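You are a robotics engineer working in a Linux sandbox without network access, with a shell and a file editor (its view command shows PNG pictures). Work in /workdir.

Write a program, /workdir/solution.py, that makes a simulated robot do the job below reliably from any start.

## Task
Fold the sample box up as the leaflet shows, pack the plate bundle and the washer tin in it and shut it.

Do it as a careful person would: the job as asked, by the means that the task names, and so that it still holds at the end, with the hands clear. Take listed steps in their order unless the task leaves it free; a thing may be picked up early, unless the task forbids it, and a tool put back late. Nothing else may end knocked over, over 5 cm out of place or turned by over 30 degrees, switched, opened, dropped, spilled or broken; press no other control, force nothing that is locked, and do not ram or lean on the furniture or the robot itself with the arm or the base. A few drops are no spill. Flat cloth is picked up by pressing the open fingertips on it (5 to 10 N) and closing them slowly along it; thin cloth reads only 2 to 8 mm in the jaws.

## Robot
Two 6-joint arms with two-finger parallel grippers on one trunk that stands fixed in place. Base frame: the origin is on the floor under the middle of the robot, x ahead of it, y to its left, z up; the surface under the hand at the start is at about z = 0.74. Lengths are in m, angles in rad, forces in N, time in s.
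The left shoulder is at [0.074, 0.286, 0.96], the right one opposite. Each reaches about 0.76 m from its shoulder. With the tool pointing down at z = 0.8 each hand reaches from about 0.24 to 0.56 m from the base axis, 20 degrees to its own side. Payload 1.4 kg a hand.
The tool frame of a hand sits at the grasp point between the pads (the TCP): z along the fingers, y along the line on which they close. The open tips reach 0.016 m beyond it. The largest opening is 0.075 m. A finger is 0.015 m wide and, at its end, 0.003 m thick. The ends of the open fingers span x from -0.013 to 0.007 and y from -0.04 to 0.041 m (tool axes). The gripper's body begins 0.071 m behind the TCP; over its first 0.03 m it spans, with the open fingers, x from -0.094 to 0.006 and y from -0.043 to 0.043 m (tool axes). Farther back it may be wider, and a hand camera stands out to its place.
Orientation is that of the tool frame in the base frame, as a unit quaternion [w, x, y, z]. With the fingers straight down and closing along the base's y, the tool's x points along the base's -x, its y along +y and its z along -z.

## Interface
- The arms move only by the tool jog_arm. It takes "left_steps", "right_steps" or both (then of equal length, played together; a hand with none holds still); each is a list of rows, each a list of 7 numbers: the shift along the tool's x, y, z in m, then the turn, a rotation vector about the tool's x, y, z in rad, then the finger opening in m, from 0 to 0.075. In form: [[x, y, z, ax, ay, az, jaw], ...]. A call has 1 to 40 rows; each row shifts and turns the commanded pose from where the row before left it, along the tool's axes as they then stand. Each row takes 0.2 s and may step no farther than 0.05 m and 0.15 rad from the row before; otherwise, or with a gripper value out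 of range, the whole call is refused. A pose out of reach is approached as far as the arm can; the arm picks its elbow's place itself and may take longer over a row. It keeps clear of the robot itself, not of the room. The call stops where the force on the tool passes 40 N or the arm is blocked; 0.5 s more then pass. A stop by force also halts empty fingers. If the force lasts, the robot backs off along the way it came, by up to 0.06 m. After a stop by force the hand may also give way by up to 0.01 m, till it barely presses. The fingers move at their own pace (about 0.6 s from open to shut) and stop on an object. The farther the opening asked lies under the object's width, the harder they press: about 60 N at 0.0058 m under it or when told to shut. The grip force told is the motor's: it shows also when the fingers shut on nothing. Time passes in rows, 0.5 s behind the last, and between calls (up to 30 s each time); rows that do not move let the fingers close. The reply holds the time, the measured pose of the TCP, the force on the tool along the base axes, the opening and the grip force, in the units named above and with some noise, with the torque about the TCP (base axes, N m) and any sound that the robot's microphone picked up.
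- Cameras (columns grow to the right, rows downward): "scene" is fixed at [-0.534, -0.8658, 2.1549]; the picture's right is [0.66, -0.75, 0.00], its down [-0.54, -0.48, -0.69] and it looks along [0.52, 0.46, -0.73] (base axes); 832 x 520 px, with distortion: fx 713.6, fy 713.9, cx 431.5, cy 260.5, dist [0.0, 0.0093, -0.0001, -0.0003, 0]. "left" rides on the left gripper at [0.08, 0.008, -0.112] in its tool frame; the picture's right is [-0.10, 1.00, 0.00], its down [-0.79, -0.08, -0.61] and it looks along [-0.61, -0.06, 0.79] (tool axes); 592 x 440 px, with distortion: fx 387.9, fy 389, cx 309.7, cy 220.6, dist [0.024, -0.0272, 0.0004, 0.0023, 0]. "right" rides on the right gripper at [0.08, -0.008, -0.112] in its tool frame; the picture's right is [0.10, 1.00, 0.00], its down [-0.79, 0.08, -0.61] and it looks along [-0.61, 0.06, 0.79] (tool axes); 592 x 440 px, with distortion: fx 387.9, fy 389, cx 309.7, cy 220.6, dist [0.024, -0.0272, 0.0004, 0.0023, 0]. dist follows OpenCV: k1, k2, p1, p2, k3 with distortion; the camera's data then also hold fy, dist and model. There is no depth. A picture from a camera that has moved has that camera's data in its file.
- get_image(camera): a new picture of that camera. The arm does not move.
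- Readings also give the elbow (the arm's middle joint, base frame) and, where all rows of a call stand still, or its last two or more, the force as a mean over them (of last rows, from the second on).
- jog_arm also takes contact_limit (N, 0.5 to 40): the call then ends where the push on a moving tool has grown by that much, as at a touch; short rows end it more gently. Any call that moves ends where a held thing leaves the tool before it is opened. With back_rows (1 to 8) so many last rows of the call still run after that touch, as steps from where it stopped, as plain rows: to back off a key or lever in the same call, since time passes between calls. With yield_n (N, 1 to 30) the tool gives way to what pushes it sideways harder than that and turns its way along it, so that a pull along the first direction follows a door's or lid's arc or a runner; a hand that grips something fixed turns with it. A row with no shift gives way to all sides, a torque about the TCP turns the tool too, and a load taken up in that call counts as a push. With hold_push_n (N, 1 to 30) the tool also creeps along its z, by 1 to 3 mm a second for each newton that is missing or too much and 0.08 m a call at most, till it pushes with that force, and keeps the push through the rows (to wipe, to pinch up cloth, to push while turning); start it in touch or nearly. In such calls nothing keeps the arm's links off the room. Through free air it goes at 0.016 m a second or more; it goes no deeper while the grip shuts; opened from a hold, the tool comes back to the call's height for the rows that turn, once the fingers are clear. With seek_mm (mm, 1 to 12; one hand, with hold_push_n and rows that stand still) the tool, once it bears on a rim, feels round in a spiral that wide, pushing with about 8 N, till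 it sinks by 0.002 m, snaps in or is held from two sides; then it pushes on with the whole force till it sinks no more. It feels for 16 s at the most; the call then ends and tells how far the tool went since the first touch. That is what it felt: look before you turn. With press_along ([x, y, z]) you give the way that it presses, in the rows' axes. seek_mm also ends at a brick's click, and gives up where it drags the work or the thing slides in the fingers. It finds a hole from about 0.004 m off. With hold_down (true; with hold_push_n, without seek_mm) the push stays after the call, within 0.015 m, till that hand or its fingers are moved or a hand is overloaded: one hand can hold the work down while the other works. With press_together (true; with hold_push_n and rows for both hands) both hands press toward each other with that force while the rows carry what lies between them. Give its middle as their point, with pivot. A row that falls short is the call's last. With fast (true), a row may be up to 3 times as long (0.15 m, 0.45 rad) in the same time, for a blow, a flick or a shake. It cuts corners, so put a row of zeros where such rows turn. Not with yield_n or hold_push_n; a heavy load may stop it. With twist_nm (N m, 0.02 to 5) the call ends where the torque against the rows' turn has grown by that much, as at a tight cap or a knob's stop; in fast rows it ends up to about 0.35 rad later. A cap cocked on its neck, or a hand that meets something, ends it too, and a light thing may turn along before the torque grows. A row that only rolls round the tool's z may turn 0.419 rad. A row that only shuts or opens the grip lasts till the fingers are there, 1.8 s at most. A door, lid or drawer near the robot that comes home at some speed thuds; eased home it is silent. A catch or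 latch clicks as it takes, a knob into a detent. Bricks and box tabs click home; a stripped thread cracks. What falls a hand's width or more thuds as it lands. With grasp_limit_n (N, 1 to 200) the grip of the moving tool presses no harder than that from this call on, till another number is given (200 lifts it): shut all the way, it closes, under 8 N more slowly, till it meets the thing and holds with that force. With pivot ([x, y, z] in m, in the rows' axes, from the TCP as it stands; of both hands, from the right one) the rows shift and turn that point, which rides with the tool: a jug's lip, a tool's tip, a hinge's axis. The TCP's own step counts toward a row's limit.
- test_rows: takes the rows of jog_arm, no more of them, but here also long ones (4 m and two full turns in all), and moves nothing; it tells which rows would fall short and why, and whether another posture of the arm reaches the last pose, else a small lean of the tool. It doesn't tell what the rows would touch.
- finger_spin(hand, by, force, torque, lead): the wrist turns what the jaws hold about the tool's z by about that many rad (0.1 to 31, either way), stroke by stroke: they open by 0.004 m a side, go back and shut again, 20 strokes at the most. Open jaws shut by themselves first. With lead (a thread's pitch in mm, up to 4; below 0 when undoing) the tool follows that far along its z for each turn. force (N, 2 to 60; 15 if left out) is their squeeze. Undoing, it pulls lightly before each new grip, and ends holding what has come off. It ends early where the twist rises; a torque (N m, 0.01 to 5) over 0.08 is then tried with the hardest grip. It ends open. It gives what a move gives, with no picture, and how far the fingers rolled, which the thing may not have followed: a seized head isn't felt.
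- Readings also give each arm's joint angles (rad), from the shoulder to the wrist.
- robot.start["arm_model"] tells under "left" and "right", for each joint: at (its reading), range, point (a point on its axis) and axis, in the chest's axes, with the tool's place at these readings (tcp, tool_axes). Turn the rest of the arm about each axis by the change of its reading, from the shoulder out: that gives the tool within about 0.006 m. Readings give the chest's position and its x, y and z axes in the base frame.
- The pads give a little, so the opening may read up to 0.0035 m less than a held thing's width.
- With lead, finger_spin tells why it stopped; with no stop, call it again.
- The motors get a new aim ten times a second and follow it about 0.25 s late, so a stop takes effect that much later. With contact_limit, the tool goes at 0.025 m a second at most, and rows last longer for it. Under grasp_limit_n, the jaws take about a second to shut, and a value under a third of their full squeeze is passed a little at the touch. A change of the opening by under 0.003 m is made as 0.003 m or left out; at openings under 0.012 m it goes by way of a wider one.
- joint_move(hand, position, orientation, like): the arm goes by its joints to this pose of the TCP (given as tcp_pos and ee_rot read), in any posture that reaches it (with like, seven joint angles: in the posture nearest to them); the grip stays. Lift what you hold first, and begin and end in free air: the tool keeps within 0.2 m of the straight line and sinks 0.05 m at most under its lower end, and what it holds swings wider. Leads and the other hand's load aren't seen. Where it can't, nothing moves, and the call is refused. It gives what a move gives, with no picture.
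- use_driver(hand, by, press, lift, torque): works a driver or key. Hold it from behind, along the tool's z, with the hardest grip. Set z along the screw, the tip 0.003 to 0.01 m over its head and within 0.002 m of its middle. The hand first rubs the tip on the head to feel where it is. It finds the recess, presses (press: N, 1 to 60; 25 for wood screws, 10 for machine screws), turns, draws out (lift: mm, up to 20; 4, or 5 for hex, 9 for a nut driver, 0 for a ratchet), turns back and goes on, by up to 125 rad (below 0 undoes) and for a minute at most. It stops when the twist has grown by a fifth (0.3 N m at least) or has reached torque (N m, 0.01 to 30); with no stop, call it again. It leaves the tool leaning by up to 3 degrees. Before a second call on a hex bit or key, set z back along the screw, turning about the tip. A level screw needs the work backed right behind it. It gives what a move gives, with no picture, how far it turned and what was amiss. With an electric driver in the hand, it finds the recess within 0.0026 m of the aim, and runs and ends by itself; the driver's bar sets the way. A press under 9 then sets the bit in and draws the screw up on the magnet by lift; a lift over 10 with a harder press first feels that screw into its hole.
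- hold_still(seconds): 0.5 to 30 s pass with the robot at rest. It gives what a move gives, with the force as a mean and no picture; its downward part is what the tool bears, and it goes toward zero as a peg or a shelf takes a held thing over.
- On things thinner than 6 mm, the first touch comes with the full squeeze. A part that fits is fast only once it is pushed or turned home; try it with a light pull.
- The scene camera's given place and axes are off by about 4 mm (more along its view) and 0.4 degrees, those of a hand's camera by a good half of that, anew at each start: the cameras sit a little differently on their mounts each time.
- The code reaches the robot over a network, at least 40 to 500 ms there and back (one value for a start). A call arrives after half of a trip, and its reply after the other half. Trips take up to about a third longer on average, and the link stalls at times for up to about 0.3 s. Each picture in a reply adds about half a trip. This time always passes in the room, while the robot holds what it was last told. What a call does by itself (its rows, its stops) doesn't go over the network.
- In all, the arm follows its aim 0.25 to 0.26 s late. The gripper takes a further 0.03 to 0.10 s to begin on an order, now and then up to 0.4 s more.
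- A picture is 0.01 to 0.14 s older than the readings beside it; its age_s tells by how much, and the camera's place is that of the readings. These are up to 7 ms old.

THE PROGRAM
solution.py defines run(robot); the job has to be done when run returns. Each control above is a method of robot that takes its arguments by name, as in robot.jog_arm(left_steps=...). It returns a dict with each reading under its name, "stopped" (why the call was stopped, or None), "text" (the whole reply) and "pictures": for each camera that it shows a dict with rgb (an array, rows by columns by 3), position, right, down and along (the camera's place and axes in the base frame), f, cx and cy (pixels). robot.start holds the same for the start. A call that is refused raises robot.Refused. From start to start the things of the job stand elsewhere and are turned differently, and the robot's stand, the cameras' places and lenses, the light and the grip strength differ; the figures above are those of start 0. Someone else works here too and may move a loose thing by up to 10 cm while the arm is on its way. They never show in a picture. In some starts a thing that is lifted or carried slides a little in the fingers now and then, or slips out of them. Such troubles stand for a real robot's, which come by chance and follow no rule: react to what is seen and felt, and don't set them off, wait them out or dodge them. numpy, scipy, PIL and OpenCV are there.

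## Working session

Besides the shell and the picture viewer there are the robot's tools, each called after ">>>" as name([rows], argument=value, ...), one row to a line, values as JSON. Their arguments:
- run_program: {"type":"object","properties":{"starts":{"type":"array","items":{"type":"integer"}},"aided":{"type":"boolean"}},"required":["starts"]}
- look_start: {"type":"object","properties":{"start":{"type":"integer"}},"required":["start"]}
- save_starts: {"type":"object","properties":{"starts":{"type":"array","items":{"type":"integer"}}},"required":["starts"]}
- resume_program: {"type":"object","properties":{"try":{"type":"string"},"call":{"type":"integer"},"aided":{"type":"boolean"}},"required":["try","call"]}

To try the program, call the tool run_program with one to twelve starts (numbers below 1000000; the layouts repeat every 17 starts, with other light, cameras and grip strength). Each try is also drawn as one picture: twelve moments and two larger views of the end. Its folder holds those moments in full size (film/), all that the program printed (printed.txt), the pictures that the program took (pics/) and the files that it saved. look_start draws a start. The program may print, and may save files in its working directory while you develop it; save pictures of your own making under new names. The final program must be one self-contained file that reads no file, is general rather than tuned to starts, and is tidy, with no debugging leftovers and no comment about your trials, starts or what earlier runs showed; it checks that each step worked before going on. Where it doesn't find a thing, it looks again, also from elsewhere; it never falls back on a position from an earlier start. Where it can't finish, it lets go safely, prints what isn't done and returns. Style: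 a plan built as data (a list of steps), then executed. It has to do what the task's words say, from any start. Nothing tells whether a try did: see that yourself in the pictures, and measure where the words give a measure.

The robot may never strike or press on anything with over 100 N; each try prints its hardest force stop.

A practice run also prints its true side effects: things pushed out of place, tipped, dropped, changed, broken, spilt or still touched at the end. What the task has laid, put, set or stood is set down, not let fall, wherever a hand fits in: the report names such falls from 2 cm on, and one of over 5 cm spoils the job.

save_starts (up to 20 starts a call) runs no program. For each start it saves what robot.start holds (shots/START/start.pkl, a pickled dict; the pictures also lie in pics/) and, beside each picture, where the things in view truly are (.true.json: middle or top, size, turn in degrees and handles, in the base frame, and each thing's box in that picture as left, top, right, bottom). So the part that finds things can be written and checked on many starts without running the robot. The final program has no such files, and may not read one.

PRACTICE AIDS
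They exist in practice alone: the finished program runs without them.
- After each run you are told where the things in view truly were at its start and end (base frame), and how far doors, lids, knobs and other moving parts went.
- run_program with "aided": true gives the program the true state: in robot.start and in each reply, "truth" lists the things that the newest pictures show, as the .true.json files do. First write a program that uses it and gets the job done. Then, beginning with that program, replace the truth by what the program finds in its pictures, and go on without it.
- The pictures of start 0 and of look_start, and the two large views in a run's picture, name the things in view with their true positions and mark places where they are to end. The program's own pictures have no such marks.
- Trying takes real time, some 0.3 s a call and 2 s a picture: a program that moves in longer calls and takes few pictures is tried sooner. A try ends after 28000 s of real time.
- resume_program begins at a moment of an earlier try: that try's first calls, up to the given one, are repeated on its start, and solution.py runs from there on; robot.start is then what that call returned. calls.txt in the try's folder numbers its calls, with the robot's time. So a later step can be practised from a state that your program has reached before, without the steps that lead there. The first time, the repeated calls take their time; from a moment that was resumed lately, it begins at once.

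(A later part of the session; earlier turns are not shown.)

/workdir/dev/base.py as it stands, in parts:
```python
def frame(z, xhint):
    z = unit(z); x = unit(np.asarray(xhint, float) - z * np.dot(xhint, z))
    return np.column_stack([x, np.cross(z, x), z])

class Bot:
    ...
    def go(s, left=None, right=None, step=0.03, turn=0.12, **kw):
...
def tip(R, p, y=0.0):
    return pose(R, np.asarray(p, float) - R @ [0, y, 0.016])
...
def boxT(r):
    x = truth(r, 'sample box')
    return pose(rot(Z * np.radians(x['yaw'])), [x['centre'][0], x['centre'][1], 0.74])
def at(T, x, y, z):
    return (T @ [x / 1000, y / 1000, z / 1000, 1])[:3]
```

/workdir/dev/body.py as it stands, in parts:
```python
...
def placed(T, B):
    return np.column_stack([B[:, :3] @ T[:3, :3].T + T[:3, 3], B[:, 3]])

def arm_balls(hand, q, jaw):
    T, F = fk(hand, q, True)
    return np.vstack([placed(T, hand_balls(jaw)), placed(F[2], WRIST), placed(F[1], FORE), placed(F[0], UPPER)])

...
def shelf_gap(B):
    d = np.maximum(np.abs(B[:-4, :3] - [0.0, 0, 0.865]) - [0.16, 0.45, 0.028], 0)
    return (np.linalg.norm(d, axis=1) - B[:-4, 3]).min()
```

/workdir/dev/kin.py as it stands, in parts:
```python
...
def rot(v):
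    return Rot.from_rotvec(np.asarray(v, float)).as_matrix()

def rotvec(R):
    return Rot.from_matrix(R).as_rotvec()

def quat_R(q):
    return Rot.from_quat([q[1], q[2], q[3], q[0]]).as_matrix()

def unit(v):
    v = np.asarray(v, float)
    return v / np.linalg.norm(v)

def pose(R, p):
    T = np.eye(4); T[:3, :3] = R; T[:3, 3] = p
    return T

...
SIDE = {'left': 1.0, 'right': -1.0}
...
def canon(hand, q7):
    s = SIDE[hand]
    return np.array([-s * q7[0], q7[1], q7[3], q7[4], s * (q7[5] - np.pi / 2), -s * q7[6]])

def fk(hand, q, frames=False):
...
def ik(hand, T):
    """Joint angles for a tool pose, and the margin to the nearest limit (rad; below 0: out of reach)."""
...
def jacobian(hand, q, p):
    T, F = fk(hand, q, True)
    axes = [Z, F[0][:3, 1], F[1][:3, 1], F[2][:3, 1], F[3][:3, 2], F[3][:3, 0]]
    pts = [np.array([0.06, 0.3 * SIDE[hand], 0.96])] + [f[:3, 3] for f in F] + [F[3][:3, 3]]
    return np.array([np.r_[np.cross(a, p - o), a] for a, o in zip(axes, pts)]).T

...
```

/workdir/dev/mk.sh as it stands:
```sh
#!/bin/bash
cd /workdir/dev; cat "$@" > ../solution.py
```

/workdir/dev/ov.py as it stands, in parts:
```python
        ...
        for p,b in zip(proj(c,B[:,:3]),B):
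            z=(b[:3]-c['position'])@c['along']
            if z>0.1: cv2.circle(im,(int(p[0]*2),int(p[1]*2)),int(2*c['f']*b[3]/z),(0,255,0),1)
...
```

```bash
cd /workdir/dev; cat > s1.py <<'E'
exec(open('kin.py').read());exec(open('body.py').read());exec(open('base.py').read())
np.set_printoptions(precision=2,suppress=True,linewidth=200)
B=pose(rot(Z*np.radians(171)),[0.437,0.203,0.74])
def table_gap(Bl):
    d=np.maximum(np.column_stack([0.322-Bl[:,0],Bl[:,2]-0.74]),0)
    return (np.linalg.norm(d,axis=1)-Bl[:,3]).min()
rng=np.random.default_rng(0)
for hand,yb in(('right',50),('left',-50)):
  res=[]
  for i in range(6000):
    R=frame([rng.uniform(-.3,2),rng.uniform(-2,2),-1],rot(Z*rng.uniform(-3.2,3.2))@X)
    J=rng.choice([0,0.04]);yy=J/2*np.sign(-R[2,1])
    ok=True
    for p in((128,yb,-18),(150,yb,-15),(90,yb,35)):
        q,m=ik(hand,tip(R,at(B,*p),yy))
        if m<0.1: ok=False;break
        Bl=arm_balls(hand,q,J)
        if shelf_gap(Bl)<0.008 or table_gap(Bl)<0.001: ok=False;break
        if p[0]==128:
            L=placed(np.linalg.inv(B),Bl);near=(L[:,0]-L[:,3]<0.142)&(L[:,2]<0.03)
            under=-(L[near,2]+L[near,3]).max()
    if ok: res.append((under,R[:,2],R[:,0],J,yy))
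  res.sort(key=lambda r:-r[0])
  print(hand,len(res))
  for r in res[:4]: print(r)
E
python3 s1.py
```

```text
right 319
(np.float64(-0.025240425707272945), array([-0.02,  0.  , -1.  ]), array([ 0.98, -0.22, -0.02]), np.float64(0.04), np.float64(-0.02))
(np.float64(-0.028596730167286026), array([-0.01,  0.87, -0.5 ]), array([-0.67, -0.38, -0.64]), np.float64(0.04), np.float64(-0.02))
(np.float64(-0.029591254212453396), array([ 0.52,  0.56, -0.65]), array([-0.7 , -0.16, -0.69]), np.float64(0.0), np.float64(-0.0))
(np.float64(-0.029706129920457715), array([ 0.34,  0.63, -0.7 ]), array([ 0.45, -0.76, -0.47]), np.float64(0.04), np.float64(0.02))
left 28
(np.float64(-0.022672518174081523), array([ 0.47,  0.77, -0.43]), array([ 0.7 , -0.03,  0.71]), np.float64(0.0), np.float64(0.0))
(np.float64(-0.02496039707749239), array([ 0.39,  0.82, -0.42]), array([ 0.86, -0.16,  0.49]), np.float64(0.0), np.float64(0.0))
(np.float64(-0.027971183959323943), array([ 0.42, -0.61, -0.67]), array([ 0.3 ,  0.79, -0.53]), np.float64(0.04), np.float64(-0.02))
(np.float64(-0.03061336764477505), array([ 0.42, -0.32, -0.85]), array([-0.32, -0.93,  0.19]), np.float64(0.04), np.float64(0.02))
```

```bash
cd /workdir/dev; cat > blank.py <<'E'
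import cv2
from scipy.ndimage import map_coordinates

CARD = 0.003
WING = [(82.2, 143.5), (90, 145), (98, 150.5), (108, 159), (116, 170), (129.5, 194), (129.5, 265), (82.2, 282.5)]
HALF = [(0, -198.2), (31, -198.2), (33.5, -201.5), (62.5, -201.5), (65, -198.2), (81.3, -198.2), (84.6, -140), (87, -138.3),
        (131, -138.3), (140.3, -119.5), (140.3, -78.2), (141.8, -78.2), (141.8, 78.2), (140.3, 78.2), (140.3, 119.5), (131, 138.3),
        (83.3, 138.3), (83.3, 143.5)] + WING[1:-1] + [(83.3, 282.2), (83.3, 290.5), (77.3, 290.5), (66, 336), (0, 336)]
OUTLINE = np.array(HALF[1:-1] + [(-x, y) for x, y in HALF[-2:0:-1]]) / 1000

def project(cam, P):
    P = np.asarray(P, float) - cam['position']
    z = P @ cam['along']; zs = np.maximum(z, 1e-3)
    x, y = np.clip(P @ cam['right'] / zs, -1.3, 1.3), np.clip(P @ cam['down'] / zs, -1.3, 1.3)
    k1, k2, p1, p2, k3 = cam.get('dist', np.zeros(5))
    r = x * x + y * y; g = 1 + r * (k1 + r * (k2 + r * k3))
    return np.stack([cam['f'] * (x * g + 2 * p1 * x * y + p2 * (r + 2 * x * x)) + cam['cx'],
                     cam.get('fy', cam['f']) * (y * g + p1 * (r + 2 * y * y) + 2 * p2 * x * y) + cam['cy']], -1)

def apply(T, P):
    return np.asarray(P, float) @ T[:3, :3].T + T[:3, 3]

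def edge_points(poly, step):
    P, N, I = [], [], []
    for i, (a, b) in enumerate(zip(poly, np.roll(poly, -1, 0))):
        L = np.linalg.norm(b - a); n = int(L / step)
        if L < 0.007: continue
        d = (b - a) / L
        for t in np.linspace(0.002, L - 0.002, max(n, 2)):
            P.append(a + d * t); N.append([d[1], -d[0]]); I.append(i)
    return np.array(P), np.array(N), np.array(I)

def flat_marks():
    P, N, I = edge_points(OUTLINE, 0.004)
    return np.column_stack([P, np.full(len(P), CARD)]), np.column_stack([N, np.zeros(len(N))]), I

def find_edges(img, uv, nv, reach, free):
    s = np.arange(-reach - 2, reach + 2.01, 0.5)
    pts = uv[:, None] + nv[:, None] * s[None, :, None]
    prof = map_coordinates(img, [pts[..., 1], pts[..., 0]], order=1, mode='nearest')
    ok = map_coordinates(free, [pts[..., 1], pts[..., 0]], order=0, mode='constant', cval=0) > 0
    g = (prof[:, :-4] - prof[:, 4:]) * (ok[:, :-4] & ok[:, 4:]); s = s[2:-2]
    k = np.clip(g.argmax(1), 1, len(s) - 2); i = np.arange(len(k))
    a, b, c = g[i, k - 1], g[i, k], g[i, k + 1]
    off = s[k] + 0.25 * np.clip((a - c) / np.minimum(a - 2 * b + c, -1e-6), -2, 2)
    return off, b * ok[i, k + 2] * ok[:, len(ok[0]) // 2] * (np.abs(s[k]) < reach - 0.4)

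def free_mask(cam, hand=None, jaw=0.0):
    h, w = cam['rgb'].shape[:2]
    free = np.ones((h, w), np.uint8)
    if hand:
        T = cam['tool']
        for s in (-1, 1):
            y = s * jaw / 2
            P = [[x, y + s * t, z] for x, t, z in ((0.008, -0.001, 0.017), (0.008, 0.004, 0.017), (-0.01, -0.001, 0.017), (-0.01, 0.004, 0.017), (0.008, 0.019, -0.071),
                                                   (0.008, -0.001, -0.071), (-0.09, -0.001, -0.062), (-0.09, 0.017, -0.062), (0.008, 0.016, -0.045))]
            cv2.fillConvexPoly(free, cv2.convexHull(project(cam, apply(T, P)).astype(np.int32)), 0)
        P = [[x, y, z] for x in (0.008, -0.09) for y in (-0.056, 0.056) for z in (-0.069, -0.09)]
        cv2.fillConvexPoly(free, cv2.convexHull(project(cam, apply(T, P)).astype(np.int32)), 0)
        free = cv2.erode(free, np.ones((9, 9), np.uint8))
    free[:2] = free[-2:] = 0; free[:, :2] = free[:, -2:] = 0
    return free

def twist(v, c):
    R = rot(v[3:])
    return pose(R, c - R @ c + v[:3])

def fit_flat(cam, T, free, reaches=(30, 20, 12, 8, 5, 3, 3)):
    P, N, I = flat_marks()
    img = cv2.GaussianBlur(cam['rgb'][:, :, 2].astype(np.float32), (0, 0), 0.8)
    c = np.asarray(cam['position']); T0 = T; tot = np.zeros(6)
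    for reach in reaches:
        W = apply(T, P); uv = project(cam, W)
        tv = project(cam, apply(T, P + 0.001 * np.cross(N, Z))) - uv
        nv = np.column_stack([tv[:, 1], -tv[:, 0]]); nv /= np.linalg.norm(nv, axis=1)[:, None] + 1e-9
        nv *= np.sign(((project(cam, apply(T, P + 0.001 * N)) - uv) * nv).sum(1))[:, None]
        off, g = find_edges(img, uv, nv, reach, free)
        use = (g > 15) & ((W - c) @ cam['along'] > 0.03)
        if use.sum() < 15: return None
        J = np.column_stack([((project(cam, apply(twist(e * 1e-5, c), W[use])) - uv[use]) * nv[use]).sum(1) / 1e-5 for e in np.eye(6)])
        r = off[use]; d = np.zeros(6); prior = np.diag(1 / np.array([.02] * 3 + [.08] * 3) ** 2)
        for s in (reach, reach / 2, reach / 3, max(reach / 5, 0.7)):
            w = 1 / (1 + ((r - J @ d) / s) ** 2) ** 2 / max(1, reach / 4) ** 2
            H = J.T @ (w[:, None] * J)
            d = np.linalg.solve(H + prior, J.T @ (w * r) - prior @ tot)
        tot += d; T = twist(d, c) @ T
    res = r - J @ d
    return dict(T=T, H=H, n=int((np.abs(res) < 1.5).sum()), rms=float(np.sqrt(np.median(res ** 2))), uv=uv[use] + nv[use] * r[:, None], res=res, I=I[use], idx=np.nonzero(use)[0])
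E
cat > e7.py <<'E'
import pickle
def run(robot):
    b = Bot(robot); b.quiet = True
    B = boxT(robot.start); rng = np.random.default_rng(1); out = []
    park = {h: tip(frame(-Z, -X + 0.6 * SIDE[h] * Y * -1), [0.28, 0.50 * SIDE[h], 0.98]) for h in SIDE}
    b.go(left=[(park['left'], 0.0)], right=[(park['right'], 0.0)])
    for h in SIDE:
        n = 0
        while n < 22:
            R = frame([rng.uniform(-.5, .5), rng.uniform(-.8, .8), -1], rot(Z * rng.uniform(-2.2, 2.2)) @ -X)
            aim = at(B, rng.uniform(-40, 40), rng.uniform(-100, 250), 0)
            T = pose(R, [0, 0, 0]); view = R @ unit([-0.45, 0, 0.9]); hgt = rng.uniform(0.22, 0.36)
            if view[2] > -0.7: continue
            T[:3, 3] = aim + view * hgt / view[2] - R @ [0.08, 0, -0.112]
            rows, _, _ = b.rows(h, [(T, 0.0)], 0.03, 0.12); A = b.cmd[h]; ok = True
            for r in rows:
                A = A @ pose(rot(r[3:6]), r[:3]); q, m = ik(h, A); Bl = arm_balls(h, q, 0.0)
                if m < 0.1 or shelf_gap(Bl) < 0.02 or (Bl[:, 2] - Bl[:, 3]).min() < 0.79 or (Bl[:, 0] + Bl[:, 3] - (Bl[:, 2] - 0.74) * 0.5).max() > B[0, 3] + 0.15: ok = False; break
            if not ok: continue
            n += 1
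            b.go(**{h: [(T, 0.0)]})
            r = robot.get_image(camera=h)
            out.append((h, {k: v for k, v in b.last.items() if k != 'truth'}, r['pictures'][h]))
        b.go(**{h: [(park[h], 0.0)]})
    print([k for k in r if k != 'truth'])
    pickle.dump((B, out), open('views.pkl', 'wb'))
E
./mk.sh kin.py body.py base.py e7.py
```

```text
(no output)
```

>>> run_program(starts=[11,12], aided=true)

```text
start 11: the program ran to its end; ended at 180 s after 91 calls; force stops 0; side effects: none; picture: runs/012_start11/film.png
truly, at the start (base frame, m): sample box middle [0.434, 0.087, 0.741], turned -180.0 degrees; plate bundle middle [0.375, -0.301, 0.748], turned -54.0 degrees; sample box inside top [0.434, 0.085, 0.743], turned -180.0 degrees; washer tin middle [0.567, -0.323, 0.748], turned -119.0 degrees; folded work shirt middle [0.49, 0.546, 0.769], turned -89.0 degrees; sample box inner wall middle [0.434, 0.257, 0.741], turned to -0.0 degrees (shut 90.0, open 0.0); sample box right front ear middle [0.32, 0.194, 0.741], turned to -0.0 degrees (shut 90.0, open 0.0); folded work shirt middle [0.507, 0.551, 0.749], turned -91.0 degrees; sample box wall top middle [0.434, 0.227, 0.741], turned to -0.0 degrees (shut 90.0, open 0.0); sample box front wall middle [0.434, 0.196, 0.741], turned to -0.0 degrees (shut 90.0, open 0.0); top tool cabinet drawer middle [-0.1, -0.717, 0.872], slid to 0.0 (shut 0.0, open 0.375); sample box lid flap middle [0.435, -0.226, 0.741], turned to 0.0 degrees (shut 90.0, open 0.0); sample box right side middle [0.32, 0.087, 0.741], turned to -0.0 degrees (shut 90.0, open 0.0); sample box left front ear middle [0.548, 0.195, 0.741], turned to -0.0 degrees (shut 90.0, open 0.0); second tool cabinet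 drawer middle [-0.1, -0.717, 0.779], slid to 0.0 (shut 0.0, open 0.375); sample box right lid wing middle [0.331, -0.13, 0.741], turned to 0.0 degrees (shut 90.0, open 0.0)
truly, at the end (base frame, m): sample box middle [0.434, 0.087, 0.741], turned -180.0 degrees; plate bundle middle [0.375, -0.301, 0.748], turned -54.0 degrees; sample box inside top [0.434, 0.085, 0.743], turned -180.0 degrees; washer tin middle [0.567, -0.323, 0.748], turned -119.0 degrees; folded work shirt middle [0.49, 0.546, 0.769], turned -89.0 degrees; folded work shirt middle [0.507, 0.551, 0.749], turned -91.0 degrees; sample box inner wall middle [0.434, 0.257, 0.741], turned to -0.0 degrees (shut 90.0, open 0.0); sample box right front ear middle [0.32, 0.194, 0.741], turned to -0.0 degrees (shut 90.0, open 0.0); sample box wall top middle [0.434, 0.227, 0.741], turned to -0.0 degrees (shut 90.0, open 0.0); sample box lid flap middle [0.435, -0.226, 0.741], turned to 0.0 degrees (shut 90.0, open 0.0); sample box front wall middle [0.434, 0.196, 0.741], turned to -0.0 degrees (shut 90.0, open 0.0); sample box right lid wing middle [0.331, -0.13, 0.741], turned to 0.0 degrees (shut 90.0, open 0.0)
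truly, parts that move: sample box inner wall turns from 90 (shut) to 0 (open) degrees: -0 at the start, -0 to -0 on the way, -0 at the end; sample box right front ear turns from 90 (shut) to 0 (open) degrees: -0 at the start, -0 to -0 on the way, -0 at the end; sample box wall top turns from 90 (shut) to 0 (open) degrees: -0 at the start, -0 to -0 on the way, -0 at the end; sample box front wall turns from 90 (shut) to 0 (open) degrees: -0 at the start, -0 to -0 on the way, -0 at the end; top tool cabinet drawer slides from 0 (shut) to 375 (open) mm: 0 at the start, 0 to 0 on the way, 0 at the end; sample box lid flap turns from 90 (shut) to 0 (open) degrees: 0 at the start, 0 to 0 on the way, 0 at the end; sample box right side turns from 90 (shut) to 0 (open) degrees: -0 at the start, -0 to -0 on the way, -0 at the end; sample box left front ear turns from 90 (shut) to 0 (open) degrees: -0 at the start, -0 to -0 on the way, -0 at the end
['stopped', 'text', 'taken', 'pictures']

start 12: the program ran to its end; ended at 138 s after 91 calls; force stops 0; side effects: none; picture: runs/012_start12/film.png
truly, at the start (base frame, m): sample box middle [0.48, 0.096, 0.741], turned 176.0 degrees; plate bundle middle [0.396, -0.318, 0.748], turned -71.0 degrees; sample box inside top [0.48, 0.095, 0.743], turned 176.0 degrees; washer tin middle [0.573, -0.367, 0.748], turned -72.0 degrees; folded work shirt middle [0.49, 0.496, 0.769], turned -89.0 degrees; folded work shirt middle [0.507, 0.501, 0.749], turned -91.0 degrees; sample box right front ear middle [0.373, 0.211, 0.741], turned to -0.0 degrees (shut 90.0, open 0.0); ear defenders middle [0.1, -0.9, 1.001], turned 170.0 degrees; sample box inner wall middle [0.491, 0.267, 0.741], turned to -0.0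 degrees (shut 90.0, open 0.0); sample box wall top middle [0.489, 0.236, 0.741], turned to -0.0 degrees (shut 90.0, open 0.0); sample box front wall middle [0.487, 0.205, 0.741], turned to -0.0 degrees (shut 90.0, open 0.0); sample box right side middle [0.366, 0.103, 0.741], turned to -0.0 degrees (shut 90.0, open 0.0); safety goggles middle [-0.1, -0.8, 0.997], turned -170.0 degrees; top tool cabinet drawer middle [-0.1, -0.767, 0.872], slid to 0.0 (shut 0.0, open 0.375); sample box left front ear middle [0.6, 0.197, 0.741], turned to -0.0 degrees (shut 90.0, open 0.0)
truly, at the end (base frame, m): sample box middle [0.48, 0.096, 0.741], turned 176.0 degrees; plate bundle middle [0.396, -0.318, 0.748], turned -71.0 degrees; washer tin middle [0.573, -0.367, 0.748], turned -72.0 degrees; folded work shirt middle [0.49, 0.496, 0.769], turned -89.0 degrees; folded work shirt middle [0.507, 0.501, 0.749], turned -91.0 degrees; sample box right front ear middle [0.373, 0.211, 0.741], turned to -0.0 degrees (shut 90.0, open 0.0); sample box inner wall middle [0.491, 0.267, 0.741], turned to -0.0 degrees (shut 90.0, open 0.0); ear defenders middle [0.1, -0.9, 1.001], turned 170.0 degrees; sample box lid flap middle [0.461, -0.216, 0.741], turned to 0.0 degrees (shut 90.0, open 0.0); sample box wall top middle [0.489, 0.236, 0.741], turned to -0.0 degrees (shut 90.0, open 0.0); sample box front wall middle [0.487, 0.205, 0.741], turned to -0.0 degrees (shut 90.0, open 0.0)
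truly, parts that move: sample box right front ear turns from 90 (shut) to 0 (open) degrees: -0 at the start, -0 to -0 on the way, -0 at the end; sample box inner wall turns from 90 (shut) to 0 (open) degrees: -0 at the start, -0 to -0 on the way, -0 at the end; sample box wall top turns from 90 (shut) to 0 (open) degrees: -0 at the start, -0 to -0 on the way, -0 at the end; sample box front wall turns from 90 (shut) to 0 (open) degrees: -0 at the start, -0 to -0 on the way, -0 at the end; sample box right side turns from 90 (shut) to 0 (open) degrees: -0 at the start, -0 to -0 on the way, -0 at the end; top tool cabinet drawer slides from 0 (shut) to 375 (open) mm: 0 at the start, 0 to 0 on the way, 0 at the end; sample box left front ear turns from 90 (shut) to 0 (open) degrees: -0 at the start, -0 to -0 on the way, -0 at the end; sample box lid flap turns from 90 (shut) to 0 (open) degrees: 0 at the start, 0 to 0 on the way, 0 at the end
['stopped', 'text', 'taken', 'pictures']
```

```bash
cd /workdir/dev; cat > a7.py <<'E'
import pickle,sys
for f in('kin','body','blank','base'): exec(open(f+'.py').read())
np.set_printoptions(precision=1,suppress=True,linewidth=200)
allr={};ims=[]
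for run in sys.argv[1:]:
  B,V=pickle.load(open(f'../runs/{run}/views.pkl','rb'));R=[]
  for h,r,cam in V:
    T=pose(quat_R(r[h+'_ee_rot']),r[h+'_tcp_pos']);cam['tool']=T
    fr=free_mask(cam,h,0.0)
    f=fit_flat(cam,B,fr,(45,30,20,12,8,5,3,3))
    if f is None: print('none');continue
    E=B@np.linalg.inv(f['T']);Tt=E@T
    q=canon(h,r[h+'_joint angles']);dq=ik(h,Tt)[0]-ik(h,T)[0]
    R.append((h,T,Tt,f,cam))
    if len(R)%4==0: print(h[0],f['n'],len(f['res']),'%.2f'%f['rms'],((Tt-T)[:3,3]*1000),np.degrees(rotvec(E[:3,:3])),'dq',np.degrees(dq))
    im=cam['rgb'][:,:,::-1].copy();im[fr==0]//=2
    for p in project(cam,apply(f['T'],flat_marks()[0])): 
        if abs(p).max()<2000: cv2.circle(im,(int(p[0]*8),int(p[1]*8)),8,(0,0,255),-1,cv2.LINE_AA,3)
    ims.append(im)
  allr[run]=(B,R)
pickle.dump(allr,open('a7.pkl','wb'))
cv2.imwrite('../v/m.png',np.vstack([np.hstack(ims[i:i+42:14]) for i in (3,49)]))
E
python3 a7.py 012_start11 012_start12
```

```text
l 89 89 0.23 [-0.3  3.3 -2.3] [0.9 3.4 3.9] dq [-0.2 -0.4 -0.1  2.1  1.7 -4.2]
l 137 138 0.24 [ 0.2 13.1  4.3] [ 0.8 -0.1  3.7] dq [ 1.1 -0.2 -0.4  2.3  0.9 -2.8]
l 146 146 0.17 [2.5 2.8 1.4] [0.8 4.4 4.1] dq [ 0.   0.8 -2.1  3.6  1.5 -4.4]
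l 245 248 0.13 [-7.7  7.2  0.4] [0.4 1.8 4.3] dq [ 0.7  0.1 -0.6  2.5  1.  -3.5]
l 165 166 0.19 [2.  3.7 0.2] [1.7 2.4 4.8] dq [-0.1  1.1 -2.4  4.1  2.  -4.6]
r 232 232 0.19 [ 0.3  0.2 -4. ] [-1.8 -1.9  2.9] dq [ 1.2 -0.4  1.1 -1.4 -2.2 -2. ]
r 111 112 0.14 [ 0.7  1.6 -4.7] [-2.3 -2.9  1.4] dq [ 1.2  0.3 -0.3 -0.2 -3.  -2.2]
r 94 94 0.14 [4.4 4.8 0.3] [-2.7 -0.8  1.6] dq [ 1.   2.4 -5.   3.9 -2.5 -1.2]
r 107 111 0.25 [-0.1  3.3  1. ] [-2.7 -0.9  2.7] dq [ 1.6  0.4  0.1 -0.2 -2.7 -1.4]
r 175 175 0.14 [ 2.  -0.2 -2.3] [-1.7 -1.9  3.1] dq [ 0.8  0.2  0.4 -0.7 -2.2 -2.5]
r 197 197 0.14 [-0.9  1.9 -3.6] [-1.8 -2.3  2.9] dq [ 1.4 -0.6  1.1 -1.2 -2.3 -2. ]
l 106 107 0.09 [ 1.8  6.2 -3.2] [2.  1.9 2.8] dq [ 0.6 -0.2  0.7  0.5  1.3 -2.6]
l 221 221 0.15 [2.3 4.1 1.8] [0.6 1.1 3.2] dq [ 0.8  0.3 -0.7  1.1  0.6 -2.3]
l 153 154 0.24 [2.3 2.8 0.4] [1.2 1.4 3.2] dq [ 0.1  0.4 -1.1  1.6  1.4 -3. ]
l 142 143 0.10 [2.9 2.6 0.2] [1.  1.7 2.8] dq [ 0.4  0.6 -1.2  1.3  0.9 -2.5]
l 154 154 0.22 [6.7 1.8 5.6] [1.3 2.5 3.1] dq [ 0.3  2.9 -5.9  4.7  1.  -2.9]
r 123 125 0.20 [-2.3  3.2 -9.7] [-2.3  2.7  0. ] dq [ 1.3  2.  -1.8  2.3 -2.3  1. ]
r 182 183 0.16 [ -1.9   2.1 -12.4] [-2.5  2.6 -0.1] dq [ 1.5  2.7 -1.1  1.1 -2.4  0.8]
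r 99 101 0.14 [ 0.5 -2.5 -8.5] [-3.   2.7  0.1] dq [ 0.2  3.7 -5.5  5.5 -1.8 -0.1]
r 114 116 0.26 [-1.9  2.9 -4.6] [-2.2  3.3  0.4] dq [ 0.9  3.3 -5.3  5.  -1.7  0.8]
r 85 87 0.11 [ 4.8 -3.2 -9.5] [-3.6  3.2  0. ] dq [ -0.2   7.8 -14.   10.8  -1.7  -0.2]
r 194 197 0.23 [-0.7 -9.2 -8.1] [-3.8  2.6  0.2] dq [-0.2  3.4 -4.3  5.1 -2.  -0.9]
```

View /workdir/v/m.png

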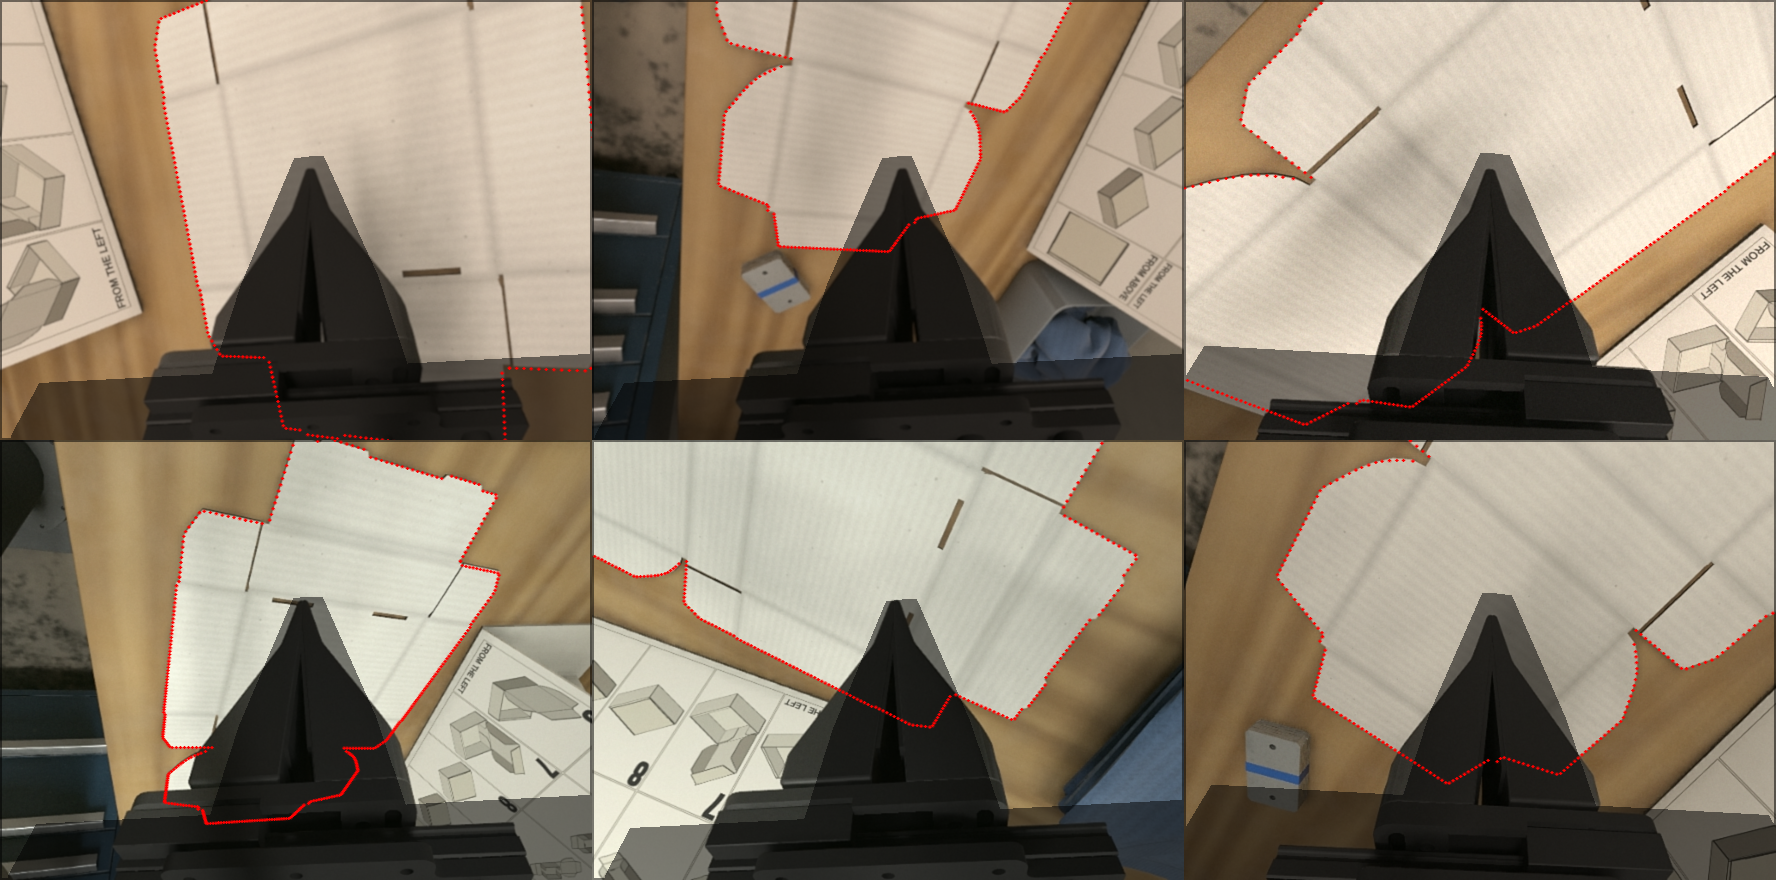

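```bash
cd /workdir/dev; cat > a7b.py <<'E'
import pickle,sys
for f in('kin','body','blank','base'): exec(open(f+'.py').read())
from scipy.optimize import least_squares
np.set_printoptions(precision=2,suppress=True,linewidth=200)
A=pickle.load(open('a7.pkl','rb'))
def grav(h,q):
    T,F=fk(h,q,True)
    ms=[(1.47,apply(F[0],[0,0,.13])),(0.98,apply(F[1],[.12,0,.055])),(0.47,apply(F[2],[.06,0,.05])),(0.4,apply(F[3],[.02,0,0])),(0.6,apply(T,[-.04,0,-.1]))]
    t=np.zeros(6)
    for k,(m,p) in enumerate(ms):
        J=jacobian(h,q,p)[:3];t[:k+2]+=(J.T@[0,0,-9.81*m])[:k+2]
    return t
def model(h,q,dirn,p,use):
    d=p[:6].copy();g=grav(h,q)
    if 'g' in use: d+=p[12:18]*g
    if 'b' in use: d+=p[18:24]*np.where(np.abs(g)>0.05,np.sign(g),dirn)
    if 'm' in use: d+=p[18:24]*dirn
    if 's' in use: d+=p[24:30]*q
    T=fk(h,q+d)
    if 'c' in use: T=T@pose(rot(p[9:12]),p[6:9])
    if 'r' in use: T=twist(p[30:36],np.array([.06,.3*SIDE[h],.92]))@T
    return T
for run,(B,R) in A.items():
  data=[];prev={}
  for h,T,Tt,f,cam in R:
    q=ik(h,T)[0];dirn=np.sign(q-prev.get(h,q));prev[h]=q
    c=np.array(cam['position']);L=np.linalg.cholesky(np.linalg.inv(np.linalg.inv(f['H'])*1.0+np.diag([.0005]*3+[.002]*3)**2)).T
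    data.append((h,q,dirn,T,f['T'],c,L,Tt))
  for use in('','c','cg','cgb','cgm','cgs','cgr','cgbsr'):
    def res(x,raw=False):
        Bx=twist(np.array([x[0],x[1],0,0,0,x[2]]),B[:3,3])@B;out=[]
        for h,q,dirn,T,S,c,L,Tt in data:
            p=x[3:39] if h=='left' else x[39:]
            M=model(h,q,dirn,p,use);P=T@np.linalg.inv(M)@Bx
            D=P@np.linalg.inv(S);v=np.r_[apply(D,c)-c,rotvec(D[:3,:3])]
            out.append(np.r_[apply(D,T[:3,3])-T[:3,3],v[3:]] if raw else L@v)
        return np.array(out) if raw else np.r_[np.ravel(out),x[3:]/0.1,x[:3]/[.0005,.0005,.005]]
    s=least_squares(res,np.zeros(75),max_nfev=6);r=res(s.x,True)
    print(run,use,'cost %.0f'%s.cost,'mm',r[:,:3].std(0)*1000,'deg',np.degrees(r[:,3:].std(0)))
    if use in('cgb',):
        for p in(s.x[3:39],s.x[39:]): print('   off',np.degrees(p[:6]),'cam',p[6:9]*1000,np.degrees(p[9:12]),'g',np.degrees(p[12:18]),'b',np.degrees(p[18:24]))
E
time python3 a7b.py
```

```text
012_start11  cost 608 mm [2.16 2.17 1.9 ] deg [0.41 0.44 0.23]
012_start11 c cost 410 mm [1.68 1.73 1.55] deg [0.35 0.46 0.22]
012_start11 cg cost 302 mm [1.63 1.7  1.52] deg [0.31 0.41 0.21]
012_start11 cgb cost 253 mm [1.59 1.48 1.53] deg [0.31 0.41 0.19]
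   off [ 0.34  0.4  -2.07  2.45  1.44 -2.24] cam [ 2.35 -2.63 -3.42] [-0.23 -0.35 -2.23] g [-0.   -0.01  0.61  0.27 -0.23  0.19] b [-0.17  0.4  -2.07  0.03 -0.11 -0.03]
   off [ 1.06 -0.48 -0.28 -0.36 -2.27 -1.37] cam [-0.52  1.07  2.29] [-0.18 -0.01 -1.37] g [ 0.    0.06  0.21  0.62 -0.33 -2.73] b [-0.09 -0.48 -0.28 -0.36  0.06  0.04]
012_start11 cgm cost 250 mm [1.57 1.5  1.53] deg [0.31 0.41 0.2 ]
012_start11 cgs cost 264 mm [1.48 1.56 1.56] deg [0.3 0.4 0.2]
012_start11 cgr cost 113 mm [1.29 1.38 1.17] deg [0.26 0.41 0.2 ]
012_start11 cgbsr cost 84 mm [1.3  1.26 1.12] deg [0.25 0.4  0.17]
012_start12  cost 830 mm [2.26 2.76 2.08] deg [0.29 0.43 0.17]
012_start12 c cost 461 mm [1.66 1.76 1.75] deg [0.27 0.44 0.17]
012_start12 cg cost 363 mm [1.69 1.78 1.6 ] deg [0.26 0.46 0.17]
012_start12 cgb cost 329 mm [1.71 1.6  1.62] deg [0.25 0.47 0.18]
   off [-0.57 -0.29 -0.81  0.09  0.89 -1.78] cam [-3.04  0.53 -3.57] [ 0.18 -0.23 -1.79] g [-0.    0.06  0.36  0.27  0.42  1.84] b [-0.05 -0.29 -0.81  0.1   0.04 -0.02]
   off [-0.3   0.94 -1.36  1.66 -1.77 -0.46] cam [1.42 0.77 4.18] [-0.13  0.14 -0.46] g [-0.   -0.05  0.19  1.07  0.75 -5.  ] b [-0.15  0.94 -1.36  1.66 -0.03 -0.02]
012_start12 cgm cost 323 mm [1.64 1.58 1.59] deg [0.25 0.48 0.18]
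012_start12 cgs cost 304 mm [1.54 1.49 1.61] deg [0.25 0.47 0.22]
012_start12 cgr cost 138 mm [1.09 1.29 1.05] deg [0.24 0.41 0.14]
012_start12 cgbsr cost 118 mm [1.13 1.22 1.03] deg [0.23 0.4  0.12]
real	5m58.803s
user	5m55.209s
sys	0m0.300s
```

```bash
cd /workdir/dev; python3 - <<'E'
import pickle
exec(open('kin.py').read())
np.set_printoptions(precision=4,suppress=True,linewidth=200)
for run in('012_start11','012_start12'):
  L=pickle.load(open(f'../runs/{run}/log.pkl','rb'))
  for h in SIDE:
    D=[];S=[]
    for (c0,r0),(c,r) in zip(L,L[1:]):
        if np.allclose(c0[h],c[h]): continue
        T=pose(quat_R(r[h+'_ee_rot']),r[h+'_tcp_pos'])
        A=c0[h];rv=rotvec(A[:3,:3].T@c[h][:3,:3]);P=pose(A[:3,:3]@rot(rv*.85),A[:3,3]*.15+.85*c[h][:3,3])
        q=ik(h,c[h])[0];D.append(q-canon(h,r[h+'_joint angles']));S.append(np.sign(q-ik(h,P)[0]))
    D=np.array(D);S=np.array(S)
    o=np.array([np.linalg.lstsq(np.c_[S[:,j],S[:,j]*0+1],D[:,j],rcond=None)[0] for j in range(6)])
    print(run,h,'lag',o[:,0],'bias',o[:,1],'res',(D-S*o[:,0]-o[:,1]).std(0))
E
```

```text
012_start11 left lag [0.0031 0.0074 0.0042 0.0041 0.0033 0.0034] bias [-0.0004 -0.001   0.0007 -0.0009  0.0011  0.0003] res [0.0036 0.0034 0.0051 0.0047 0.0032 0.003 ]
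012_start11 right lag [0.0017 0.0062 0.0039 0.0036 0.0042 0.0025] bias [ 0.0014 -0.0034  0.0027 -0.0011 -0.0029  0.0005] res [0.0018 0.0045 0.0061 0.0051 0.0022 0.0029]
012_start12 left lag [0.0019 0.0072 0.0052 0.0052 0.0044 0.0034] bias [ 0.002   0.0013 -0.0028  0.0004 -0.0015  0.0001] res [0.0023 0.0039 0.0062 0.0051 0.0022 0.0027]
012_start12 right lag [0.0005 0.0081 0.0082 0.0056 0.0039 0.0039] bias [ 0.0005  0.0055 -0.0079  0.0046 -0.0031 -0.0002] res [0.0027 0.0056 0.0091 0.0076 0.0028 0.004 ]
```

```bash
cd /workdir/dev; mkdir -p old; cp kin.py body.py base.py blank.py old/; cat > kin.py <<'E'
import cv2
import numpy as np
from scipy.ndimage import map_coordinates
from scipy.spatial.transform import Rotation

X, Y, Z = np.eye(3)
TABLE = 0.74


# ---------------------------------------------------------------- poses

def unit(v):
    v = np.asarray(v, float)
    return v / (np.linalg.norm(v, axis=-1, keepdims=True) + 1e-12)


def rot(v):
    """Rotation matrices of rotation vectors."""
    v = np.asarray(v, float)
    a = np.linalg.norm(v, axis=-1)[..., None, None] + 1e-12
    K = np.zeros(v.shape[:-1] + (3, 3))
    K[..., 2, 1], K[..., 0, 2], K[..., 1, 0] = v[..., 0], v[..., 1], v[..., 2]
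    K = (K - np.swapaxes(K, -1, -2)) / a
    return np.eye(3) + np.sin(a) * K + (1 - np.cos(a)) * K @ K


def rotvec(R):
    return Rotation.from_matrix(R).as_rotvec()


def pose(R=np.eye(3), p=np.zeros(3)):
    R, p = np.asarray(R, float), np.asarray(p, float)
    T = np.zeros(np.broadcast_shapes(R.shape[:-2], p.shape[:-1]) + (4, 4))
    T[..., :3, :3], T[..., :3, 3], T[..., 3, 3] = R, p, 1
    return T


def inv(T):
    R = np.swapaxes(T[..., :3, :3], -1, -2)
    return pose(R, -(R @ T[..., :3, 3:])[..., 0])


def apply(T, P):
    """Points P (n x 3, or one) carried by the pose or poses T."""
    P = np.asarray(P, float)
    out = np.atleast_2d(P) @ np.swapaxes(T[..., :3, :3], -1, -2) + T[..., None, :3, 3]
    return out[..., 0, :] if P.ndim == 1 else out


def twist(v, centre):
    """A shift v[:3] with a turn v[3:] about a centre."""
    R = rot(v[..., 3:])
    return pose(R, centre - R @ centre + v[..., :3])


def frame(z, x_hint):
    z = unit(z)
    x = unit(x_hint - z * (x_hint * z).sum(-1, keepdims=True))
    return np.stack([x, np.cross(z, x), z], -1)


# ---------------------------------------------------------------- the arms' kinematics

SIDE = {'left': 1.0, 'right': -1.0}
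OTHER = {'left': 'right', 'right': 'left'}
LIMITS = np.array([[-2.58, 2.58], [-1.536, 2.059], [0.035, 3.054], [-1.536, 1.536], [-1.536, 1.536], [-2.059, 2.059]])
STIFFNESS = np.array([80., 80., 80., 10., 10., 10.])
DEAD_BAND = np.array([0.002, 0.007, 0.005, 0.005, 0.004, 0.003])
AXES = np.array([Z, Y, Y, Y, Z, X])
LINKS = np.array([[0.02, 0, 0], [0, 0, 0.264], [0.245, 0, 0.06], [0.074, 0, 0], [0, 0, 0]])
FLANGE = pose([[0, 0, 1], [0, 1, 0], [-1, 0, 0]], [0.1663, 0, -0.044])
TIP = 0.016


def shoulder(hand):
    return np.array([0.06, 0.3 * SIDE[hand], 0.96])


def joints_of(hand, reading):
    q, s = reading[hand + '_joint angles'], SIDE[hand]
    return np.array([-s * q[0], q[1], q[3], q[4], s * (q[5] - np.pi / 2), -s * q[6]])


def chain(hand, q):
    """The frames of the six joints and of the tool."""
    q = np.asarray(q) - [0, 0, np.pi / 2, 0, 0, 0]
    frames = [pose(rot(q[..., :1] * Z), shoulder(hand))]
    for j in range(1, 6):
        frames.append(frames[-1] @ pose(rot(q[..., j:j + 1] * AXES[j]), LINKS[j - 1]))
    return frames + [frames[-1] @ FLANGE]


def fk(hand, q):
    return chain(hand, q)[-1]


def ik(hand, T):
    """Joint angles for tool poses, and the margin to the nearest limit (below 0: out of reach)."""
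    F = T @ inv(FLANGE)
    W = F[..., :3, 3] - shoulder(hand)
    yaw = np.arctan2(W[..., 1], W[..., 0])
    M = rot(-yaw[..., None] * Z) @ F[..., :3, :3]
    pitch = (np.arctan2(-M[..., 2, 0], M[..., 0, 0]) + 1) % (2 * np.pi) - 1
    r = np.hypot(W[..., 0], W[..., 1]) - 0.02 - 0.074 * np.cos(pitch)
    h = W[..., 2] + 0.074 * np.sin(pitch)
    a, b, d = 0.264, np.hypot(0.245, 0.06), np.hypot(r, h)
    bend = np.arccos(np.clip((d * d - a * a - b * b) / (2 * a * b), -1, 1))
    lift = np.arctan2(r, h) - np.arctan2(b * np.sin(bend), a + b * np.cos(bend))
    elbow = bend + np.arctan2(0.06, 0.245)
    q = np.stack([yaw, lift, elbow, pitch - lift - elbow + np.pi / 2, np.arcsin(np.clip(M[..., 1, 0], -1, 1)),
                  np.arctan2(-M[..., 1, 2], M[..., 1, 1])], -1)
    return q, np.minimum(np.minimum(q - LIMITS[:, 0], LIMITS[:, 1] - q).min(-1), (a + b - d) * 10)


def torques(frames, point, force):
    """The joint torques with which a point of the hand exerts a force."""
    return np.stack([(np.cross(F[..., :3, :3] @ a, point - F[..., :3, 3]) * force).sum(-1) for F, a in zip(frames, AXES)], -1)


def weight_torques(frames):
    total = 0
    for link, mass, centre in ((1, 1.5, [0, 0, 0.13]), (2, 1.0, [0.12, 0, 0.055]), (3, 0.5, [0.06, 0, 0.05]), (6, 1.0, [-0.04, 0, -0.12])):
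        total = total + torques(frames, apply(frames[link], centre), 9.81 * mass * Z) * (np.arange(6) <= link)
    return total
E
cat > body.py <<'E'


# ---------------------------------------------------------------- the robot's shape, as balls (x, y, z, radius)

def row_of_balls(a, b, r0, r1, n):
    return np.linspace(np.r_[a, r0], np.r_[b, r1], n)


UPPER_ARM = row_of_balls([0, 0, 0.09], [0, 0, 0.264], 0.042, 0.042, 5)
FOREARM = np.vstack([row_of_balls([0, 0, 0.01], [0.05, 0, 0.06], 0.045, 0.04, 3),
                     row_of_balls([0.09, 0, 0.06], [0.245, 0, 0.06], 0.033, 0.038, 6)])
WRIST = np.array([[0.025, 0, 0.04, 0.035], [0.074, 0, 0.055, 0.036], [0.074, 0, 0.075, 0.036]])
PALM = np.vstack([row_of_balls([-0.044, 0, -0.185], [-0.044, 0, -0.115], 0.034, 0.034, 4),
                  row_of_balls([0.005, 0, -0.124], [0.065, 0, -0.122], 0.009, 0.009, 5), [[0.088, 0, -0.122, 0.018]]]
                 + [row_of_balls([-0.082, y, -0.085], [-0.006, y, -0.085], 0.016, 0.016, 4) for y in (-0.03, 0, 0.03)])
FINGER = np.vstack([row_of_balls([0.003, 0.002, 0.013], [0.0, 0.008, -0.064], 0.003, 0.009, 9),
                    row_of_balls([-0.004, 0.002, 0.013], [-0.036, 0.005, -0.032], 0.003, 0.006, 7),
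                    row_of_balls([-0.048, 0.007, -0.046], [-0.086, 0.008, -0.062], 0.007, 0.009, 4), [[-0.025, 0.007, -0.055, 0.01]]])


def placed(T, balls):
    P = apply(T, balls[:, :3])
    return np.concatenate([P, np.broadcast_to(balls[:, 3:], P.shape[:-1] + (1,))], -1)


def hand_balls(jaw):
    finger = FINGER + [0, jaw / 2, 0, 0]
    return np.vstack([finger, finger * [1, -1, 1, 1], PALM])


def arm_balls(hand, q, jaw):
    F = chain(hand, q)
    return np.concatenate([placed(F[6], hand_balls(jaw)), placed(F[3], WRIST), placed(F[2], FOREARM), placed(F[1], UPPER_ARM)], -2)


def ball_gap(A, B):
    """The least distance between two sets of balls."""
    a, b = A[..., :3], B[..., :3]
    d = (a * a).sum(-1)[..., None] + (b * b).sum(-1)[..., None, :] - 2 * a @ np.swapaxes(b, -1, -2)
    return (np.sqrt(np.maximum(d, 0)) - A[..., 3:] - B[..., None, :, 3]).min((-1, -2))


def block_gaps(balls, T, half):
    """The distance of each ball from a block with this pose and these half sizes."""
    d = np.abs((balls[..., :3] - T[:3, 3]) @ T[:3, :3]) - half
    return np.linalg.norm(np.maximum(d, 0), axis=-1) + np.minimum(d.max(-1), 0) - balls[..., 3]


def trunk_gap(balls):
    shelf = block_gaps(balls, pose(p=[0, 0, 0.865]), [0.16, 0.45, 0.028]).min(-1)
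    mast = (np.hypot(balls[..., 0] + 0.02, balls[..., 1]) - np.where(balls[..., 2] < 0.86, 0.13, 0.06) - balls[..., 3]).min(-1)
    return np.minimum(shelf, mast)
E
python3 - <<'E'
import pickle,time
exec(open('kin.py').read());exec(open('body.py').read())
st=pickle.load(open('../shots/3/start.pkl','rb'))
for h in SIDE:
    q=joints_of(h,st);T=fk(h,q);print(T[:3,3],st[h+'_tcp_pos'],ik(h,T)[0]-q,weight_torques(chain(h,q)))
t=time.time();Q=q+np.random.randn(2000,6)*.1;T=fk(h,Q);q2,m=ik(h,T);B=arm_balls(h,q2,0.);print(B.shape,time.time()-t);g=ball_gap(B,B[0]);trunk_gap(B);print(time.time()-t,abs(q2-Q).max())
for s in range(0,17,4):
  st=pickle.load(open(f'../shots/{s}/start.pkl','rb'))
  for h in SIDE:
    c=st['pictures'][h];C=pose(np.column_stack([c['right'],c['down'],c['along']]),c['position']);M=inv(fk(h,joints_of(h,st)))@C
    print(s,h,np.round(M[:3,3],4),np.round(M[:3,2],3),c['f'],c['cx'],c['cy'],c['rgb'].shape)
E
```

```text
[0.30666811 0.3783576  0.95002898] [0.3069, 0.3781, 0.9501] [-2.09277040e-14 -2.54241073e-14 -9.96980276e-14 -1.72750703e-13
 -4.37150316e-16 -4.14668300e-14] [ 0.00000000e+00 -6.20754235e+00 -5.17014942e+00 -1.96314315e-01
  1.84656729e-02  6.57681917e-04]
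[ 0.22284715 -0.60942871  0.95519529] [0.2231, -0.6093, 0.9551] [ 2.21045404e-13 -3.61599639e-13  3.33066907e-13 -2.88880031e-13
  4.75314232e-15  4.41424675e-13] [ 0.00000000e+00 -8.33761250e+00 -5.22649851e+00 -2.37259772e-01
 -4.02197429e-02 -6.91387351e-04]
(2000, 81, 4) 0.019033193588256836
0.4106473922729492 9.465761507954085e-13
0 left [ 0.0795  0.0073 -0.1123] [-0.609 -0.057  0.791] 387.9 309.7 220.6 (440, 592, 3)
0 right [ 0.08   -0.0083 -0.1125] [-0.609  0.062  0.791] 387.9 309.7 220.6 (440, 592, 3)
4 left [ 0.0803  0.0077 -0.1123] [-0.609 -0.06   0.791] 387.9 309.7 220.6 (440, 592, 3)
4 right [ 0.08   -0.0074 -0.1127] [-0.608  0.061  0.792] 387.9 309.7 220.6 (440, 592, 3)
8 left [ 0.0793  0.0079 -0.1118] [-0.609 -0.061  0.791] 387.9 309.7 220.6 (440, 592, 3)
8 right [ 0.0791 -0.0084 -0.112 ] [-0.609  0.062  0.791] 387.9 309.7 220.6 (440, 592, 3)
12 left [ 0.0802  0.0072 -0.1119] [-0.609 -0.061  0.791] 387.9 309.7 220.6 (440, 592, 3)
12 right [ 0.0798 -0.0083 -0.1127] [-0.611  0.059  0.79 ] 387.9 309.7 220.6 (440, 592, 3)
16 left [ 0.0802  0.0081 -0.1122] [-0.61  -0.061  0.79 ] 387.9 309.7 220.6 (440, 592, 3)
16 right [ 0.0798 -0.0073 -0.1129] [-0.61  0.06  0.79] 387.9 309.7 220.6 (440, 592, 3)
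```

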